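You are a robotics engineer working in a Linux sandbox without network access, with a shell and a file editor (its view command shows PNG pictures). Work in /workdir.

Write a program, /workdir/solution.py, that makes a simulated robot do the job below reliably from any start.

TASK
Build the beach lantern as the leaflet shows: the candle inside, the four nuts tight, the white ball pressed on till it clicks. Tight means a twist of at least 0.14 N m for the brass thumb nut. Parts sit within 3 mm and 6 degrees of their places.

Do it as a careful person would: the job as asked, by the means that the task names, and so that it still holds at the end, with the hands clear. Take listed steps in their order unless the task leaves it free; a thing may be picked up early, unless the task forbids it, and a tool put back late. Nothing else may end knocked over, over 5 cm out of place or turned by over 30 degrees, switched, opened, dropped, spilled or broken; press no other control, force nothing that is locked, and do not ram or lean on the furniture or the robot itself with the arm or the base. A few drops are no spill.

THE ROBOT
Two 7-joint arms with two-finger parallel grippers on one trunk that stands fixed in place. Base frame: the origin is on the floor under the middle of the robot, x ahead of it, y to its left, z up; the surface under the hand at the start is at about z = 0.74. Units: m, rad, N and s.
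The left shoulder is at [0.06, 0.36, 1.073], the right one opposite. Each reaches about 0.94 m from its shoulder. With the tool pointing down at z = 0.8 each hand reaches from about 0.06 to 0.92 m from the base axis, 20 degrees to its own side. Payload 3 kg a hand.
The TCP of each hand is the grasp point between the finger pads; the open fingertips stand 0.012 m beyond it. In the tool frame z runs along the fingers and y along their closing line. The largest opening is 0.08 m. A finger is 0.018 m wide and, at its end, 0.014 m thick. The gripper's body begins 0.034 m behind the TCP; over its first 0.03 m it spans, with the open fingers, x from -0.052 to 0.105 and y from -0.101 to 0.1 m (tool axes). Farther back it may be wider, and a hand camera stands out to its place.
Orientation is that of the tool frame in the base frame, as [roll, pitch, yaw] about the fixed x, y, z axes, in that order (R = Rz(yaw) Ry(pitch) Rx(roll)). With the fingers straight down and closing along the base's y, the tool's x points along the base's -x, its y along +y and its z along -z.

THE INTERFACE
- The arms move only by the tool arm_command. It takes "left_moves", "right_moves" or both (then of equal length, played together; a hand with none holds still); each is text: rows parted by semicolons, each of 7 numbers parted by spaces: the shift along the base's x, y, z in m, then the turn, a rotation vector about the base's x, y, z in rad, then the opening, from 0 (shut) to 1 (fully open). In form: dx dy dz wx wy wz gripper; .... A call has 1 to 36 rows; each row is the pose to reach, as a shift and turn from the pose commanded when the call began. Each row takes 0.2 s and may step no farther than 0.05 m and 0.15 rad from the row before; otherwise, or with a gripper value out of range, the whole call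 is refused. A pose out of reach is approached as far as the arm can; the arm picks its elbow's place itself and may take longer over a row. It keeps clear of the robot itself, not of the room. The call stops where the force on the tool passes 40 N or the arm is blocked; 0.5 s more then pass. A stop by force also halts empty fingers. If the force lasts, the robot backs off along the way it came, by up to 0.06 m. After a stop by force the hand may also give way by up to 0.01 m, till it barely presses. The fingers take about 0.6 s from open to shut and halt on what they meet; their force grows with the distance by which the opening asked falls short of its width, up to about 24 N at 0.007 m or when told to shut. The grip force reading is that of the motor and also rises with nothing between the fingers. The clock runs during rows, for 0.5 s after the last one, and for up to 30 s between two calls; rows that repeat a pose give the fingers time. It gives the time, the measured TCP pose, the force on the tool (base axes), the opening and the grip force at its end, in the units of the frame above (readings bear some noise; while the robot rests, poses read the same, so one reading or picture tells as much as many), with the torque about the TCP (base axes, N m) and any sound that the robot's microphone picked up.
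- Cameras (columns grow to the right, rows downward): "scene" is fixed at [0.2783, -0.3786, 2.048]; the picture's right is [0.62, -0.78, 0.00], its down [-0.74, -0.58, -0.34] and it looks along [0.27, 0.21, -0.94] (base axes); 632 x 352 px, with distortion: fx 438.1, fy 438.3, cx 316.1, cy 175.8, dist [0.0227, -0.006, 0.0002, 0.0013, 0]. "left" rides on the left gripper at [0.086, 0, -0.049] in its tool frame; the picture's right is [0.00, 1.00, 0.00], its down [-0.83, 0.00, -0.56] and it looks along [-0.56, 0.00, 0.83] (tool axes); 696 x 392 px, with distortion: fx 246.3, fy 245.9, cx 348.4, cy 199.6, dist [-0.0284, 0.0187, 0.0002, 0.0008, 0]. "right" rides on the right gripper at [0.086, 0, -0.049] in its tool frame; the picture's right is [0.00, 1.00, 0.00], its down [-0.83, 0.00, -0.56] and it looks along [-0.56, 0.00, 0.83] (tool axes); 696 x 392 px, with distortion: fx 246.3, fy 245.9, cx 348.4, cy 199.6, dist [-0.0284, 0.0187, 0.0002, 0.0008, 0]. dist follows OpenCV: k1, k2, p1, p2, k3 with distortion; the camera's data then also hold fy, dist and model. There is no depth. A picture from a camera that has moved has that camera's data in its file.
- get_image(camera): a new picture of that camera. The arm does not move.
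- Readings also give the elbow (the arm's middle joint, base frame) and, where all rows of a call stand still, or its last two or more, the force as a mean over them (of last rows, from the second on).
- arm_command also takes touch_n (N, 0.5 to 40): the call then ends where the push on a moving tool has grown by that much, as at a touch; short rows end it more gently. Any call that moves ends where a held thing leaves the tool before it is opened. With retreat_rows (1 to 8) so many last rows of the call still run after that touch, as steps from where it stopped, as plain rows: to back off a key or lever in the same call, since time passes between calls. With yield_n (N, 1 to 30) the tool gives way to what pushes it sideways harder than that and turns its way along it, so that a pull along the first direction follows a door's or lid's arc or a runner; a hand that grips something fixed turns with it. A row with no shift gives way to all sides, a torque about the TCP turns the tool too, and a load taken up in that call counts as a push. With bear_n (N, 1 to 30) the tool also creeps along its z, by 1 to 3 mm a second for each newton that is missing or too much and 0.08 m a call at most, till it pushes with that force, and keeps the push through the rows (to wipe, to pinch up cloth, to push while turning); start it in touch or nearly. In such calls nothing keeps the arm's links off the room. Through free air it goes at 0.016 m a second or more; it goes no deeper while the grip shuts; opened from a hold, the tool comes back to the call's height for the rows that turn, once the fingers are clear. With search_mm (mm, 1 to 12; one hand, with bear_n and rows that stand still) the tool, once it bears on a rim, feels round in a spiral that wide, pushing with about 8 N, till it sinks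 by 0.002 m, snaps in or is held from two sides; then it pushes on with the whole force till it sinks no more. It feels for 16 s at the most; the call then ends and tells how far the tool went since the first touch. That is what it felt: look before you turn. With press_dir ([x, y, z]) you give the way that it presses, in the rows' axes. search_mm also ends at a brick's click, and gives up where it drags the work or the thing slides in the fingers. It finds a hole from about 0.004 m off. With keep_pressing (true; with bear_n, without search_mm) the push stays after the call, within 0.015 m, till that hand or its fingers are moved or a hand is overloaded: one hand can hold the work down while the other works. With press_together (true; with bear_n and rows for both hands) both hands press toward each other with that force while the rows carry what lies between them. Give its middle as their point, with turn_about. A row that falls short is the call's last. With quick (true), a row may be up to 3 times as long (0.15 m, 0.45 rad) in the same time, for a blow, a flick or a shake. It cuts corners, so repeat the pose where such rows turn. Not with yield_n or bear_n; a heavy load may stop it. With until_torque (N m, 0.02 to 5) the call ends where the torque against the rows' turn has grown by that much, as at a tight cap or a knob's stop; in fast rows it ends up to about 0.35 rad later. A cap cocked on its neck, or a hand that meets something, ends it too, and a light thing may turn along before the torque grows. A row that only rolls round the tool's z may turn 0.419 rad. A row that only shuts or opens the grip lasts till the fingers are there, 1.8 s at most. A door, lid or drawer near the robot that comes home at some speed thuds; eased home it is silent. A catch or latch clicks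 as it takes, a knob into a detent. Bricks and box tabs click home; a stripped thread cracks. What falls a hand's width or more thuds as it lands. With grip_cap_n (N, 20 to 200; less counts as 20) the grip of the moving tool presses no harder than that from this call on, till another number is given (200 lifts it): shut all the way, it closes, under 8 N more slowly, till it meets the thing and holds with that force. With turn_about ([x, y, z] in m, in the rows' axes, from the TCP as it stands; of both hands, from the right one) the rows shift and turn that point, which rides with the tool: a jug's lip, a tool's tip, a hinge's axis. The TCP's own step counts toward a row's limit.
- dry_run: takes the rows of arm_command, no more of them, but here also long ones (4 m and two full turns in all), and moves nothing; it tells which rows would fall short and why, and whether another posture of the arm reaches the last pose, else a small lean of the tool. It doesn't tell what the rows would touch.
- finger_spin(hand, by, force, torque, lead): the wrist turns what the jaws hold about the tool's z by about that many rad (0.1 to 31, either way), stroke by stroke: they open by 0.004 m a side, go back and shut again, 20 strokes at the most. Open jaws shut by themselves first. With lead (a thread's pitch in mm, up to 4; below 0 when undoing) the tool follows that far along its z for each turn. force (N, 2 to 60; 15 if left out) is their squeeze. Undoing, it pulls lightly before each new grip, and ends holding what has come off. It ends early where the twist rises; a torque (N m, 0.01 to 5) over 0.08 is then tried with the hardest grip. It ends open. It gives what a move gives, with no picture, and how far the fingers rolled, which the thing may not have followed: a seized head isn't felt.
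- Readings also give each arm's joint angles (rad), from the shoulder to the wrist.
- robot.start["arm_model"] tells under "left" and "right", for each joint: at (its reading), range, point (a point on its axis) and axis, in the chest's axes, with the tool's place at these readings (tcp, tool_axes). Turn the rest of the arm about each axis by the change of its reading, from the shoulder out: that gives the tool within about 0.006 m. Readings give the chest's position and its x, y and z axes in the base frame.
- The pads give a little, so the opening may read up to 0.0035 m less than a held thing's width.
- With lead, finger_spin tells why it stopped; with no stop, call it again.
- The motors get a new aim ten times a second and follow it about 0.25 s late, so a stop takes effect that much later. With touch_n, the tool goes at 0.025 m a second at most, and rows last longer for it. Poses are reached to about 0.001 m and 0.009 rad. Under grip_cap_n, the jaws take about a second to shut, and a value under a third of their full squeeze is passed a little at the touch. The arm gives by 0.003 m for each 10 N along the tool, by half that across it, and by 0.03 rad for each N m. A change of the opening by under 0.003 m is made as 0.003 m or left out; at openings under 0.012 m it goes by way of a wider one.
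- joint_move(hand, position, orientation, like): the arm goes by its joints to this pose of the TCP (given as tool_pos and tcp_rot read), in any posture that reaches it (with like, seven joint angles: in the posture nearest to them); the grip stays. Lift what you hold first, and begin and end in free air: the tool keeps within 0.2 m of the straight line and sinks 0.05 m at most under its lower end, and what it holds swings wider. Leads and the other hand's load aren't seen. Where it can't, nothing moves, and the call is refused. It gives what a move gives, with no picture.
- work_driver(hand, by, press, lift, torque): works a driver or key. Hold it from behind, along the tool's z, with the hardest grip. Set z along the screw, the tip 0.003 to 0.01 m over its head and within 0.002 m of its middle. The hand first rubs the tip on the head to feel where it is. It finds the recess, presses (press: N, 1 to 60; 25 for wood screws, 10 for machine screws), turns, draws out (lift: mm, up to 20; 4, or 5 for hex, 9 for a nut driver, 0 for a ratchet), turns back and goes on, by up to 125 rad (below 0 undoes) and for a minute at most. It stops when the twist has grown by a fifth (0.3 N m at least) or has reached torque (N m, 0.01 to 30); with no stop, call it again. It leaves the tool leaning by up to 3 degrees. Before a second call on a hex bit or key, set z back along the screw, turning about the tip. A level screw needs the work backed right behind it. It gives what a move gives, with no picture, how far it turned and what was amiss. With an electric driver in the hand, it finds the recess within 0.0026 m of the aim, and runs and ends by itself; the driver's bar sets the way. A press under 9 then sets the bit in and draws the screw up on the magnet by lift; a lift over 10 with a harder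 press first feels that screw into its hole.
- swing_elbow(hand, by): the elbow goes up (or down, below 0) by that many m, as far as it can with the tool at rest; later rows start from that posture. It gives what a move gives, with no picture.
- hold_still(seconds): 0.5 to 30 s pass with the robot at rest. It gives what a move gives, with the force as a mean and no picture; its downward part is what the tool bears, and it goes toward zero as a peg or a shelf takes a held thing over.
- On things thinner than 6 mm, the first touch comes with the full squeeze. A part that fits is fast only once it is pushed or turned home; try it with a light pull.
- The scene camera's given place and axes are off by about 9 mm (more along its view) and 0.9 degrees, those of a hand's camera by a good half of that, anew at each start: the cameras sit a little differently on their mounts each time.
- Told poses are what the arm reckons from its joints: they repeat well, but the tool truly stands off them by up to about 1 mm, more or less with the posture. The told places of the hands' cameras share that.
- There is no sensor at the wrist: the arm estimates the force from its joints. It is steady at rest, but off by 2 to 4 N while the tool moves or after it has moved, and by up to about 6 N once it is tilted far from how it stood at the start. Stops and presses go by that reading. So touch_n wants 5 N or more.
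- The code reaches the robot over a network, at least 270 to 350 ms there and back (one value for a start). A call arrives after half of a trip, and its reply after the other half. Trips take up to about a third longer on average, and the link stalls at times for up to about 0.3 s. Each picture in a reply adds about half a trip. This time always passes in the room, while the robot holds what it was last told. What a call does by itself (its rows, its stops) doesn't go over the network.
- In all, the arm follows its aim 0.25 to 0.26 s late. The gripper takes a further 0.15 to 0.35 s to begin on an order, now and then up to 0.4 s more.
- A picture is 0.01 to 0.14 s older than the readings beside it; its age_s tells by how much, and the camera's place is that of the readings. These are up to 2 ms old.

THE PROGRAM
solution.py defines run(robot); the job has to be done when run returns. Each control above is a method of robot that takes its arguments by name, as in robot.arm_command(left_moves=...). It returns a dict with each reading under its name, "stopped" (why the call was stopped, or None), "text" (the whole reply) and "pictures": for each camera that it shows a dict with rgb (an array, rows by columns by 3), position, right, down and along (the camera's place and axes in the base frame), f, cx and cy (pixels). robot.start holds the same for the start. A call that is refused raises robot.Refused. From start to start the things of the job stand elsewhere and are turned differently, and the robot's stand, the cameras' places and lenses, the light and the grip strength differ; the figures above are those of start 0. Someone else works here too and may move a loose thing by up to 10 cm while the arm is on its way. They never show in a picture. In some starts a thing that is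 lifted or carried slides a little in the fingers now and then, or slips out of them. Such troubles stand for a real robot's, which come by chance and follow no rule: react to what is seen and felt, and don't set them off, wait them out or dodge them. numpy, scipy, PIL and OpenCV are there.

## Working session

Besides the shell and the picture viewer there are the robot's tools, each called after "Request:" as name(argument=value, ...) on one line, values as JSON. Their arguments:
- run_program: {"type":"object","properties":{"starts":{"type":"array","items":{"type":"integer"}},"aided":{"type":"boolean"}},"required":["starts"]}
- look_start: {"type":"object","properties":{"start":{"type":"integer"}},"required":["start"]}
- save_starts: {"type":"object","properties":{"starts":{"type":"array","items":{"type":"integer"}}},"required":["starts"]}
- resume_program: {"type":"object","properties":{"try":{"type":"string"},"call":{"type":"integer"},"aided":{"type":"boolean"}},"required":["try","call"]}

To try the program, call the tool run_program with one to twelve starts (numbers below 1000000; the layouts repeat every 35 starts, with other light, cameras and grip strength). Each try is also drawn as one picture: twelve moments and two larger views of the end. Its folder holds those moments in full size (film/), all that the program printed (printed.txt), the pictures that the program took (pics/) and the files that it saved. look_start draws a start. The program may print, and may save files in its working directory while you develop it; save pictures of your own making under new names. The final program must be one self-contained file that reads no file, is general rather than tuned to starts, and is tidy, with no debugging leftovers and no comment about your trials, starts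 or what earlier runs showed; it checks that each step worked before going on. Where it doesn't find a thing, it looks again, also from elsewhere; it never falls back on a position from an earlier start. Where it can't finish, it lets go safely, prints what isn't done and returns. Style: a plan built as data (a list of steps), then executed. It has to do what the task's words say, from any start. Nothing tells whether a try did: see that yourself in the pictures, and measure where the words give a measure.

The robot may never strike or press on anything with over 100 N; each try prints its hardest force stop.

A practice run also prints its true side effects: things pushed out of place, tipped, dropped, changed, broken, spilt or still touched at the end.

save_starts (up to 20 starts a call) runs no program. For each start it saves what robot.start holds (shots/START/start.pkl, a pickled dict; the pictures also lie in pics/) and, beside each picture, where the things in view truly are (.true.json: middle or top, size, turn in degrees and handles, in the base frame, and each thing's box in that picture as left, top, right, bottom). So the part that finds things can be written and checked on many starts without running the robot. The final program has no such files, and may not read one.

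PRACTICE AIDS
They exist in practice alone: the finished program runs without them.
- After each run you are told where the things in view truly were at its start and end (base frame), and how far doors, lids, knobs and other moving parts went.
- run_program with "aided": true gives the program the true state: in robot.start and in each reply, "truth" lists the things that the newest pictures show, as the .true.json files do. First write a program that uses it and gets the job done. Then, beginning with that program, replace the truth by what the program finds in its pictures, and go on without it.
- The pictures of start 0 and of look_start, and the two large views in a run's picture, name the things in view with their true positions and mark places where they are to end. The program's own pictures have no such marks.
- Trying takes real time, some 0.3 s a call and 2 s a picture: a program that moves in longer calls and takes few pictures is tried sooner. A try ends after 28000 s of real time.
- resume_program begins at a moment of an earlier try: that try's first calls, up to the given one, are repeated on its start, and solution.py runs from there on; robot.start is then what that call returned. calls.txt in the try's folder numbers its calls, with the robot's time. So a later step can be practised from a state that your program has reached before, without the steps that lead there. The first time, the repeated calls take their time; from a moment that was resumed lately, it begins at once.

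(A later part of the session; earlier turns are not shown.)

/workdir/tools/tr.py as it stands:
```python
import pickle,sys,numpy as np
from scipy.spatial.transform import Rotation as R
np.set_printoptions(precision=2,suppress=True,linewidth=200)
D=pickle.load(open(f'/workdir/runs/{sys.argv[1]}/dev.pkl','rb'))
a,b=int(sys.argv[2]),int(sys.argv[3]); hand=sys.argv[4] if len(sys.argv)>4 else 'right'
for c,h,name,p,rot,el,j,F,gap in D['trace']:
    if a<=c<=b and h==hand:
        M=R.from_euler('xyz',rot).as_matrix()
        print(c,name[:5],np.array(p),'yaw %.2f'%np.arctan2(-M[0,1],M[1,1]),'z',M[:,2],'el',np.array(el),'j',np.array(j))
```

View /workdir/view/a.png

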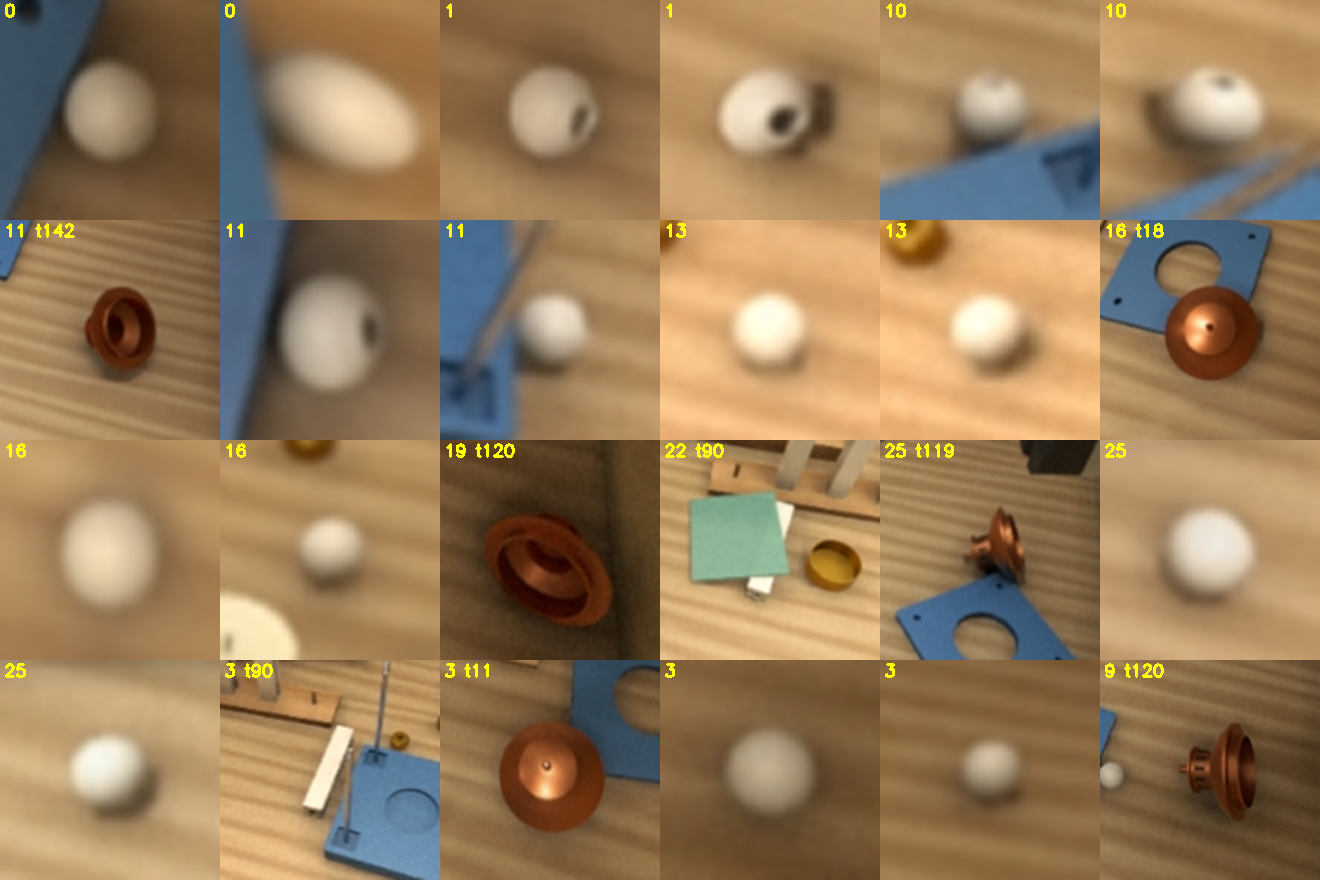

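```bash
cd /workdir; cp -r src /tmp/src_022; cat tools/plan.py; cat tools/det3.py; ls tools/scenes | head -3; sed -n 46,50p runs/022_start61/log.txt | cut -c1-200; python3 tools/tr.py 022_start61 129 137
```

```text
"""plan.py [layouts]: the real Builder with ideal arms on the saved scenes"""
exec(open('/workdir/tools/data.py').read())
KINDS={k.name:k for k in (BASE,CUP,CANDLE,POST,PANE,FRAME,NUT,HOOD,BALL)}
class R:
    start={f'{h}_{k}':v for h in('left','right') for k,v in (('tool_pos',[0.38,0.38 if h=='left' else -0.38,1.05]),('tcp_rot',[np.pi,0,np.pi]),('finger_gap',0.08),('joint angles',[0]*7))}
OUT=[]
R.start['pictures']={h:dict(zip(('right','down','along','position'),(stance(R.start[h+'_tool_pos'])@MOUNT)[:3].T)) for h in ('left','right')}
def _play(s,poses,**o):
    worst=max(s.stretch(p) for p in poses)
    if worst>0.715: OUT.append('STRETCH%.2f'%worst)
    s.tool=s.reading=poses[-1]; return False
class FV:
    def __init__(s,arm): s.tool=arm.tool; s.arm=arm
Arm.play=_play; Arm.untwist=lambda s,g:OUT.append('u') if VERB else 0; Arm.look=lambda s:FV(s); Arm.holds=lambda s:s.held is not None
def _spin(s,a): return (0.1,True)
Arm.spin=_spin
Builder.confirm=lambda *a:None; Builder.check_hold=lambda s,arm:None; Builder.sight_seat=lambda s,v,seat:s.scene.origin@seat.place
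Builder.turn_nut=lambda *a:(0.1,True); Scene.shows_filled=lambda *a:True; Scene.identify=lambda *a:None; Builder.inspect=lambda *a:None
_pick=Builder.pick
def pick(s,t):
    if t.cost>2.2 or VERB: OUT.append('%s %s%.1f/%.0f'%(t.part.kind.name[-4:],t.arm.name[0],t.cost,1e3*Judge(s.scene,t.part).clutter.room(HAND_BODY,t.part.settled@t.grip)))
    s.last=t; _pick(s,t)
Builder.pick=pick
_move=Builder.move
def move(s,p,spots):
    if p.kind is not BASE: OUT.append('move %s %.2f,%.2f'%(p.kind.name[-4:],*p.place[:2,3]))
    else: OUT.append('site %.2f,%.2f'%tuple(spots[0][:2,3]))
    _move(s,p,spots)
Builder.move=move
_su=Builder.stand_up
def su(s,p):
    _su(s,p); g=s.last.goal; OUT.append('right %.0f>%.0f'%(np.degrees(np.arccos(abs(p.place[2,2]))),np.degrees(np.arccos(min(1,abs(g[2,2]))))))
    s.scene.loose.append(Part(NUT,upright(*g[:2,3],TABLE)))
Builder.stand_up=su
_ph=Builder.press_home
def ph(s,seat):
    try: _ph(s,seat)
    except Trouble as e:
        if 'click' not in str(e): raise
Builder.press_home=ph
VERB=os.environ.get('V')
def scene(s):
    d=pickle.load(open(f'/workdir/tools/scenes/{s}.pkl','rb')); sc=Scene(); sc.bounds=d['bounds']; sc.fixtures=[(Solid(c),p) for c,p in d['fixtures']]
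    sc.loose=[Part(KINDS[n],p) for n,p in d['parts']]; return sc
def job(s):
    t0=time.time(); OUT.clear(); b=Builder(R); b.scene=scene(s)
    for name,action,*args in plan()[1:]:
        try: action(b,*args)
        except Trouble as e:
            OUT.append('FAIL %s: %s %s'%(name,e,[p.place[:2,3] for p in b.scene.of_kind(args[0].kind)] if args else '')); break
    return '%d %s %.0fs'%(s,'|'.join(OUT),time.time()-t0)
if __name__=='__main__':
    import multiprocessing as mp
    for r in mp.Pool(2).imap(job,[int(a) for a in sys.argv[1:]] or [s for s in range(35) if os.path.exists(f'/workdir/tools/scenes/{s}.pkl')]): print(r,flush=True)
"""det3.py [RUN ...]: identify() on the first survey of dev runs, against the truth"""
exec(open('/workdir/tools/show.py').read().split("if __name__")[0])
NAMES={BASE:'lantern base',FRAME:'top frame',POST:'grooved post',PANE:'sea-glass pane',HOOD:'copper hood',CANDLE:'cream votive candle',CUP:'brass candle cup',NUT:'brass thumb nut',BALL:'ball'}
def truth_of(s):
    T={}
    for f in glob.glob(f'/workdir/shots/{s%35}/pics/*.true.json'):
        for t in json.load(open(f))['things']: T[(t['name'],tuple(t['centre']))]=t
    return list(T.values())
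def views_of(run):
    if '_' not in run:
        s=int(run); V,arms,truth=load(s,False); sv=[v for v in V if v.tag=='survey']
        for a in arms.values(): a.wood=unit(np.median([v.wood for v in sv if v.arm is a],axis=0))
        calibrate(V,[(K,candidates(sv,K,((0.3,1.0),(-0.6,0.36)))[0][1]) for K in(BASE,FRAME)]); return s,V,truth
    s=int(run.split('start')[1]); return s,[getview(run,i) for i in dev(run)['surveys'][0]],truth_of(s)
def job(run):
    s,V,truth=views_of(run); t0=time.time()
    sc=Scene(); sc.furnish(V); sc.identify(V); sc.add_racks(); out=[]
    for K,n in NAMES.items():
        T=[tp(truth,n,k) for k in range(sum(t['name']==n for t in truth))]; P=[p.place for p in sc.of_kind(K)]; E=[];Y=[]
        for t in T:
            if not P: break
            p=min(P,key=lambda p:apart(t,p)); c=carry(p,[0,0,K.shape.height/2])
            E.append(np.linalg.norm(c[:2]-t[:2,3])*1e3 if K is not NUT else np.linalg.norm(p[:3,3]-t[:3,3])*1e3)
            if K.turns: Y.append(abs(np.degrees(wrapped(yaw_of(p)-yaw_of(t),2*np.pi/(1 if K is POST else K.turns)))))
        e,y=max(E or [0]),max(Y or [0])
        if K is NUT:
            e=max(min(np.linalg.norm(p.middle-t['centre']) for p in sc.of_kind(K)) for t in truth if t['name']==n)*1e3
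            out+=['strip' for p in sc.of_kind(K) if p.stands and p.place[2,3]>0.744]+['tilt %.0f at %s'%(np.degrees(np.arccos(p.place[2,2])),p.middle) for p in sc.of_kind(K) if not p.stands]
        if len(P)!=K.count or e>2.5 or y>4: out.append('%s%s %.1f%s'%(K.name[-5:],'' if len(P)==K.count else ' ONLY %d'%len(P),e,' y%d'%y if Y else ''))
    pickle.dump(dict(bounds=sc.bounds,fixtures=[(so.corners,p) for so,p in sc.fixtures],parts=[(p.kind.name,p.place) for p in sc.loose]),open(f'/workdir/tools/scenes/{s%35}.pkl','wb'))
    return '%s %s %s %.0fs'%(run,'|'.join(out),'ball %s leaf %s fx %d'%([p.place[:2,3] for p in sc.of_kind(BALL)],sc.fixtures[0][1][:2,3],len(sc.fixtures)),time.time()-t0)
if __name__=='__main__':
    import multiprocessing as mp
    for r in mp.Pool(2).imap(job,sys.argv[1:] or [str(s) for s in SETS]+['011_start3','011_start16']): print(r,flush=True)
0.pkl
1.pkl
10.pkl
[126 279] f31 guide 534.4,79.1 y-177.3 d -0.3,-0.2 sh 1.00 42
[128 282] seated 535,78.5,855.7 left to go 0.1,-0.2 rot 0,0,0 
[132 295] PROUD post -0.2
[134 299] RAISED Trouble('the right hand fell short')
[161 358] FOUND rame:724,-294 post:637,90 post:626,190 post:632,140 pane:753,49 pane:756,99 pane:760,150 pane:762,199 hood:473,-270 nut:530,-100 nut:489,-172 nut:480,190 nut:639,268 ball:694,-551
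129 arm_c [0.53 0.08 0.97] yaw 0.05 z [-0.  0. -1.] el [ 0.21 -0.24  1.33] j [ 0.63  0.39  0.13  1.8  -0.06  0.95  0.74]
130 arm_c [0.53 0.08 0.86] yaw 0.05 z [-0.01  0.   -1.  ] el [ 0.24 -0.21  1.3 ] j [ 0.64  0.56  0.12  1.84 -0.08  0.75  0.75]
131 arm_c [0.53 0.08 0.86] yaw 0.04 z [-0.01  0.   -1.  ] el [ 0.25 -0.21  1.29] j [ 0.64  0.58  0.12  1.83 -0.09  0.74  0.76]
133 arm_c [0.53 0.08 0.86] yaw 0.05 z [-0.01  0.   -1.  ] el [ 0.25 -0.21  1.29] j [ 0.64  0.58  0.12  1.83 -0.09  0.74  0.76]
134 arm_c [0.53 0.08 0.86] yaw 0.05 z [-0.01  0.   -1.  ] el [ 0.25 -0.21  1.3 ] j [ 0.64  0.56  0.12  1.84 -0.09  0.74  0.75]
135 arm_c [0.53 0.08 0.91] yaw 0.05 z [-0.01  0.   -1.  ] el [ 0.23 -0.22  1.32] j [ 0.63  0.48  0.13  1.83 -0.07  0.84  0.74]
136 arm_c [ 0.55 -0.34  1.05] yaw -0.00 z [-0. -0. -1.] el [ 0.1  -0.37  1.4 ] j [ 0.2  -0.15 -0.15  2.29 -0.03  1.    0.06]
137 joint [ 0.55 -0.34  1.05] yaw -0.00 z [-0. -0. -1.] el [ 0.1  -0.36  1.4 ] j [-0.02 -0.15  0.06  2.29  0.01  1.    0.04]
```

```bash
cd /workdir; wc -l src/*.py; cat src/00_head.py src/10_geometry.py src/20_shapes.py src/25_parts.py
```

```text
   20 src/00_head.py
   71 src/10_geometry.py
  118 src/20_shapes.py
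  185 src/25_parts.py
  195 src/30_vision.py
  242 src/35_search.py
  178 src/40_arm.py
  142 src/50_scene.py
  154 src/55_planning.py
  420 src/60_steps.py
   61 src/90_run.py
 1786 total
"""Builds the beach lantern: cup, candle, posts, panes, top frame, nuts, hood and ball.

The hand cameras find the parts by colour and then fit each part's edges to the picture.
The same fit calibrates the cameras and measures how a part sits in the fingers.
"""
import contextlib
import itertools
from dataclasses import dataclass, replace
from functools import cached_property

import cv2
import numpy as np
from scipy import ndimage
from scipy.spatial import ConvexHull, cKDTree
from scipy.spatial.transform import Rotation


class Trouble(Exception):
    """Something did not go as it should; the step may be tried again."""


# ---------------------------------------------------------------------------------------------
# Poses (4 x 4 matrices; lengths in m, angles in rad)
# ---------------------------------------------------------------------------------------------

UP = np.array([0.0, 0.0, 1.0])
QUARTER = np.pi / 2
FINGERS_DOWN = np.diag([-1.0, 1.0, -1.0])
inverse = np.linalg.inv


def turn(vector):
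    return Rotation.from_rotvec(vector).as_matrix()


def turn_vector(matrix):
    return Rotation.from_matrix(matrix).as_rotvec()


def pose(position=(0, 0, 0), rotation=None):
    result = np.eye(4)
    result[:3, 3] = position
    if rotation is not None:
        result[:3, :3] = rotation
    return result


def upright(x, y, z, yaw=0.0):
    return pose((x, y, z), turn(yaw * UP))


def twist(six):
    return pose(six[:3], turn(six[3:]))


def shifted(frame, shift):
    return pose(frame[:3, 3] + shift, frame[:3, :3])


def carry(frame, points):
    return np.asarray(points) @ frame[:3, :3].T + frame[:3, 3]


def yaw_of(frame):
    return np.arctan2(frame[1, 0], frame[0, 0])


def level(frame):
    return upright(*frame[:3, 3], yaw_of(frame))


def wrapped(angle, period=2 * np.pi):
    return (angle + period / 2) % period - period / 2


def unit(vectors):
    return vectors / (np.linalg.norm(vectors, axis=-1, keepdims=True) + 1e-12)


def dot(a, b):
    return (a * b).sum(axis=-1)


def heading(angle):
    return np.array([np.cos(angle), np.sin(angle), 0.0])


def apart(a, b):
    """Level distance between two poses."""
    return np.linalg.norm(a[:2, 3] - b[:2, 3])


# ---------------------------------------------------------------------------------------------
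# Shapes
# ---------------------------------------------------------------------------------------------

class Solid:
    """A convex body, given by its corners."""

    def __init__(self, corners):
        self.corners = np.asarray(corners, float)
        self.hull = ConvexHull(self.corners)
        self.planes = np.unique(self.hull.equations.round(7), axis=0)

    def distance(self, points):
        """Distance of the points from the body; it comes out short beside an edge."""
        return (points @ self.planes[:, :3].T + self.planes[:, 3]).max(axis=1)

    def hides(self, eye, points, margin):
        """Which points the body, grown by the margin, hides from the eye."""
        start = self.planes[:, :3] @ eye + self.planes[:, 3] - margin
        slope = (points - eye) @ self.planes[:, :3].T
        crossing = -start / np.where(np.abs(slope) < 1e-12, 1e-12, slope)
        enters = np.where(slope < 0, crossing, 0.0).max(axis=1)
        leaves = np.where(slope >= 0, crossing, 1.0).min(axis=1)
        return enters < np.minimum(leaves, 1.0)

    @cached_property
    def wire(self):
        """Points along the edges, for clearance checks."""
        return np.array([sample[0] for sample in self.edges(0.005)] + list(self.corners))

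    def edges(self, spacing, least=1):
        """Samples along the edges, each a point, a tangent and the two faces' normals."""
        normals = self.hull.equations[:, :3]
        samples = []
        for face, others in enumerate(self.hull.neighbors):
            for k, other in enumerate(others):
                if other > face and normals[face] @ normals[other] < 0.9999:
                    a, b = self.corners[np.delete(self.hull.simplices[face], k)]
                    faces = sorted((normals[face], normals[other]), key=lambda n: (-round(n[2], 3), abs(n[1])))
                    samples += edge_samples(a, b, *faces, spacing, least)
        return samples


def edge_samples(a, b, face, other_face, spacing, least=1):
    count = max(least, int(round(np.linalg.norm(b - a) / spacing)))
    return [(a + (b - a) * (k + 1) / (count + 1), unit(b - a), face, other_face) for k in range(count)]


def box(xs, ys, zs):
    return Solid(list(itertools.product(xs, ys, zs)))


def slab(half_x, half_y, bottom, top):
    return box((-half_x, half_x), (-half_y, half_y), (bottom, top))


def mirrored(*corners):
    """A body with these corners on all four sides of its z axis."""
    return Solid([(x * sx, y * sy, z) for x, y, z in corners for sx, sy in CORNERS])


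def circle(radius, z, centre=(0, 0), sides=32):
    angles = np.arange(sides) * 2 * np.pi / sides
    return np.c_[centre[0] + radius * np.cos(angles), centre[1] + radius * np.sin(angles),
                 np.full(sides, z)]


def square(half, z, centre=(0, 0)):
    return np.array([(centre[0] + half * x, centre[1] + half * y, z) for x, y in CORNERS])


def turned(*profile, centre=(0, 0), sides=32):
    """A convex body of revolution through the (radius, height) pairs."""
    return Solid(np.vstack([circle(radius, z, centre, sides) for radius, z in profile]))


def opening(loop, spacing):
    """Edge samples of a hole in a top face; its loop runs anticlockwise."""
    samples = []
    for a, b in zip(loop, np.roll(loop, -1, axis=0)):
        samples += edge_samples(a, b, UP, unit(np.cross(UP, b - a)), spacing)
    return samples


class Shape:
    """What a thing looks like: its solids, the edges to fit, and the colour lost across them.

    Without a tone, any change of colour counts as an edge.
    """

    def __init__(self, solids, holes=(), tone=None, spacing=0.003, keep=None, least=1):
        self.solids = solids
        self.tone = tone
        self.wire = np.vstack([solid.wire for solid in solids])
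        self.height = self.wire[:, 2].max()
        samples = [s for solid in solids for s in solid.edges(spacing, least)]
        samples = [s for s in samples if keep is None or keep(s[0])]
        samples += [s for loop in holes for s in opening(loop, spacing)]
        self.point, self.tangent, self.face, self.other_face = np.array(samples).swapaxes(0, 1)
        self.sharp = dot(self.face, self.other_face) < 0.6

    def outline(self, eye):
        """The edges that the eye sees: points, tangents and directions off the nearer face."""
        sight = unit(eye - self.point)
        facing, other_facing = dot(self.face, sight), dot(self.other_face, sight)
        crease = self.sharp & (np.minimum(facing, other_facing) > (0.12 if self.tone is None else 0)) & (facing > 0.12)
        rim = (facing * other_facing <= 0) & ~(self.sharp & (np.maximum(facing, other_facing) < 0.05))
        for solid in self.solids:
            hidden = solid.hides(eye, self.point, -0.0004)
            crease, rim = crease & ~hidden, rim & ~hidden
        seen = np.where((facing > 0)[:, None], self.face, self.other_face)
        beyond = np.where((facing > 0)[:, None], self.other_face, self.face)
        outward = unit(beyond - seen * dot(seen, beyond)[:, None])
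        outward = np.where(rim[:, None], unit(self.face + self.other_face), outward)
        use = crease | rim
        return self.point[use], self.tangent[use], outward[use]



# ---------------------------------------------------------------------------------------------
# The hand and the parts (a part's frame has its origin in the middle of its underside)
# ---------------------------------------------------------------------------------------------

TABLE = 0.74
FULL_OPENING = 0.08
FINGER_TIP = 0.012
CORNERS = ((1, 1), (-1, 1), (-1, -1), (1, -1))
EDGE_FLOOR = 0.02
FIXED = 1e-6
ASKEW = (0.002, 0.1, 0.1)       # doubt about the height and the leans of a part that doesn't stand straight

MOUNT = pose((0.086, 0, -0.048), turn((0, -0.5978, 0)) @ turn(QUARTER * UP))
HAND = [mirrored((0.024, 0.04, -0.034), (0.02, 0.102, -0.034), (0.033, 0.04, -0.1), (0.025, 0.102, -0.1)),
        box((-0.053, 0), (-0.017, 0.017), (-0.085, -0.038)),
        Solid([(x, y, z) for y in (-0.022, 0.022)
               for x, z in ((0.02, -0.1), (0.02, -0.08), (0.088, -0.041), (0.108, -0.062), (0.093, -0.081))]),
        mirrored((0.044, 0.025, -0.108), (0.029, 0.092, -0.11), (0.046, 0.03, -0.15), (0.029, 0.092, -0.14)),
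        turned((0.05, -0.15), (0.06, -0.18), (0.06, -0.3), sides=8)]


def finger_solids(gap, margin=0.0):
    profile = ((0, 0.012), (0.014, 0.012), (0.026, -0.034), (0.006, -0.034), (0, -0.012))
    return [Solid([(x * (0.009 + margin), side * (gap / 2 + y), z) for x in (-1, 1) for y, z in profile])
            for side in (1, -1)]


def stance(position, yaw=0.0, tilt=0.0):
    """A tool pose. At yaw 0 the camera is on the robot's side; tilt swings the fingers from it."""
    return pose(position, turn(yaw * UP) @ turn((0, -tilt, 0)) @ FINGERS_DOWN)


@dataclass(eq=False)
class Kind:
    """A kind of part: how it looks, how it is searched for and how it is held."""

    name: str
    shape: Shape
    tint: str                   # its colour
    marks: list                 # the outline, and any holes, that it shows from all sides
    turns: int = 0              # how many ways round it looks alike; 0 if it is round
    rest: float = 0.0           # how high above the table it stands at first
    count: int = 1
    width: float = 0.0          # between the pads
    spare: float = 0.008        # room left at each pad when the fingers go round it
    grips: list = ()            # tool poses in its frame
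    play: tuple = (0.0005, FIXED, FIXED, FIXED)     # doubt about its height, leans and turn at rest
    sway: float = 0.02          # how far it may swing between the pads
    windows: tuple = (6, 4, 3, 2, 1.5)              # pixels within which its edges are sought, round by round
    crown: Shape = None         # what shows of it from afar, if the rest is hidden

    @property
    def opening(self):
        return min(self.width + 2 * self.spare, FULL_OPENING)


@dataclass(eq=False)
class Part:
    kind: Kind
    place: np.ndarray

    @property
    def stands(self):
        return self.place[2, 2] > 0.975

    @property
    def settled(self):
        """Its pose, less any slight lean."""
        return level(self.place) if self.place[2, 2] > 0.996 else self.place

    @property
    def play(self):
        return self.kind.play if self.place[2, 2] > 0.996 else (*ASKEW, self.kind.play[3])

    @property
    def middle(self):
        return carry(self.place, self.kind.shape.height / 2 * UP)

    def bodies(self, frame=np.eye(4)):
        return [(solid, frame @ self.place) for solid in self.kind.shape.solids]


def ways_round(kind, place):
    """The poses in which a part fills a place equally well."""
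    count = kind.turns or 24
    return [place @ upright(0, 0, 0, 2 * np.pi * k / count) for k in range(count)]


def resting(kind, place):
    """The pose, raised or lowered till the part touches the table."""
    return shifted(place, (TABLE - carry(place, kind.shape.wire)[:, 2].min()) * UP)


RODS = [(0.047 * x, 0.047 * y) for x, y in CORNERS]
BLUE, GREEN = np.array([-0.2, 0, 1.0]), np.array([-1.0, 1.2, -0.2])
BASE_TOP, ROD_TOP = 0.02, 0.137
NUT_GRIP = 0.0155
TILTS = (0, 0.15, 0.3, 0.42, 0.53, -0.15, -0.3, -0.45, -0.6, -0.72)


def straight_rim(top):
    """Keeps a plate's upper edges, less the rounded corners; shadows blur the lower ones."""
    return lambda p: abs(p[2] - top) < 1e-6 and min(abs(p[:2])) < 0.056 < max(abs(p[:2]))


def lowest_grip(tilt):
    """The height of the tool at which a corner of a finger just clears the table."""
    return 0.0018 + FINGER_TIP * np.cos(tilt) + 0.009 * abs(np.sin(tilt))


def round_grips(height=0.0):
    return [stance(max(height, lowest_grip(tilt)) * UP, yaw, tilt)
            for yaw in np.arange(24) * np.pi / 12 for tilt in TILTS]


def cramped_grips(kind):
    """More grips for a round part, also off its middle, for places where the hand has little room."""
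    height = min(grip[2, 3] for grip in kind.grips)
    return [stance(max(height, lowest_grip(tilt)) * UP + off * heading(yaw), yaw, tilt)
            for yaw in np.arange(48) * np.pi / 24 for tilt in TILTS for off in (-0.005, 0, 0.005)
            if off * tilt <= 0]


BASE = Kind(
    "base",
    Shape([slab(0.063, 0.063, 0, BASE_TOP)]
          + [turned((0.0028, BASE_TOP), (0.0028, ROD_TOP), centre=rod, sides=6) for rod in RODS],
          [circle(0.0243, BASE_TOP)], BLUE, 0.004, straight_rim(BASE_TOP)),
    "blue", [square(0.063, BASE_TOP)], turns=4, width=0.005, spare=0.012, play=(0.0005, 0.002, 0.002, 0.1),
    grips=[stance((*rod, 0.113), np.arctan2(rod[1], rod[0]) + side * QUARTER) for rod in RODS for side in (1, -1)])
ROD = Kind(
    "rod", Shape([turned((0.0024, 0.1), (0.0024, ROD_TOP - 0.001), (0.0016, ROD_TOP), sides=12)],
                 spacing=0.002, keep=lambda p: p[2] > 0.101), "pale", [])
CUP = Kind(
    "cup", Shape([turned((0.0226, 0), (0.0226, 0.0176))]),
    "brass", [circle(0.022, 0.012)], width=0.046, grips=round_grips(0.017))
CANDLE = Kind(
    "candle", Shape([turned((0.0198, 0), (0.0198, 0.0505), (0.0185, 0.052))]),
    "pale", [circle(0.0195, 0.052)], width=0.04, grips=round_grips(0.042))
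POST_TOP = [square(0.009, 0.104), circle(0.0032, 0.104, sides=10),
            square(0.002, 0.104, (0.007, 0)), square(0.002, 0.104, (0, 0.007))]
POST = Kind(
    "post", Shape([slab(0.009, 0.009, 0, 0.104)], POST_TOP[1:2], spacing=0.002,
                  keep=lambda p: max(p[:2]) < 0.008 or min(abs(p[:2])) > 0.0028),
    "pale", [circle(0.01, 0.104)], turns=1, rest=0.01, count=4, width=0.018, spare=0.006,
    play=(0.0005, 0.004, 0.004, 0.05), windows=(2.5, 2, 1.5),
    grips=[stance((0, 0, 0.0985), k * QUARTER) for k in range(4)])
PANE = Kind(
    "pane", Shape([slab(0.041, 0.0015, 0, 0.099)], tone=GREEN, spacing=0.005, least=5),
    "green", [square(1, 0.096) * (0.041, 0.0015, 1)], turns=2, rest=0.006, count=4, width=0.003,
    play=(0.0005, 0.04, 0.005, 0.1), sway=0.04,
    crown=Shape([slab(0.041, 0.0015, 0, 0.099)], tone=GREEN, spacing=0.005, least=5, keep=lambda p: p[2] > 0.07),
    grips=[stance((x, 0, z), yaw, tilt) for x in (0, -0.022, 0.022) for z in (0.09, 0.094) for yaw in (0, np.pi)
           for tilt in (0, 0.1, 0.2, -0.1, -0.2)])
FRAME = Kind(
    "top frame",
    Shape([slab(0.063, 0.063, 0, 0.01)], [circle(0.03, 0.01)] + [circle(0.0032, 0.01, rod, 8) for rod in RODS],
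          BLUE, 0.004, straight_rim(0.01)),
    "blue", [square(0.063, 0.01), circle(0.03, 0.01)], turns=4, width=0.034, spare=0.006,
    play=(0.0005, 0.002, 0.002, 0.1),
    grips=[stance(0.046 * heading(k * QUARTER) + lowest_grip(tilt) * UP, (k + side) * QUARTER, tilt)
           for k in range(4) for side in (1, -1) for tilt in (0, 0.15, 0.3, -0.15, -0.3)])
NUT = Kind(
    "nut", Shape([turned((0.009, 0), (0.009, 0.011), (0.008, 0.012), sides=20)], [circle(0.0025, 0.012, sides=10)]),
    "brass", [circle(0.009, 0.009)], count=4, width=0.018, spare=0.006, grips=round_grips(NUT_GRIP))
HOOD = Kind(
    "hood",
    Shape([turned((0.038, 0.007), (0.038, 0.008), (0.0145, 0.0235)), turned((0.0145, 0.0235), (0.0145, 0.0405)),
           turned((0.019, 0.0405), (0.019, 0.0415), (0.003, 0.0456)),
           turned((0.0027, 0.0456), (0.0027, 0.0525), (0.0008, 0.056), sides=12)]),
    "copper", [circle(0.038, 0.012)], width=0.038, grips=round_grips(0.041))
BALL = Kind(
    "ball",
    Shape([turned(*[(0.011 * np.cos(a), 0.0105 + 0.011 * np.sin(a)) for a in np.linspace(-1.2, 1.4, 10)], sides=20)]),
    "pale", [circle(0.011, 0.011)], width=0.022, spare=0.006, sway=FIXED, grips=round_grips())
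STRIP = Kind(
    "strip", Shape([slab(0.018, 0.085, 0, 0.008)], spacing=0.004, keep=lambda p: p[2] > 0.007),
    "beech", [square(1, 0.008) * (0.018, 0.085, 1)], turns=2)
LEAFLET = Kind(
    "leaflet",
    Shape([Solid([(x, y, z) for y in (-0.209, 0.209) for x, z in ((0, 0), (0.156, 0.3), (0.2, 0))])],
          tone=BLUE, spacing=0.01, keep=lambda p: p[0] < 0.14 and p[2] > 1.9 * p[0] - 0.001),
    "pale", [square(1, 0) * (0.02, 0.209, 1) + (0.02, 0, 0)], turns=1)
```

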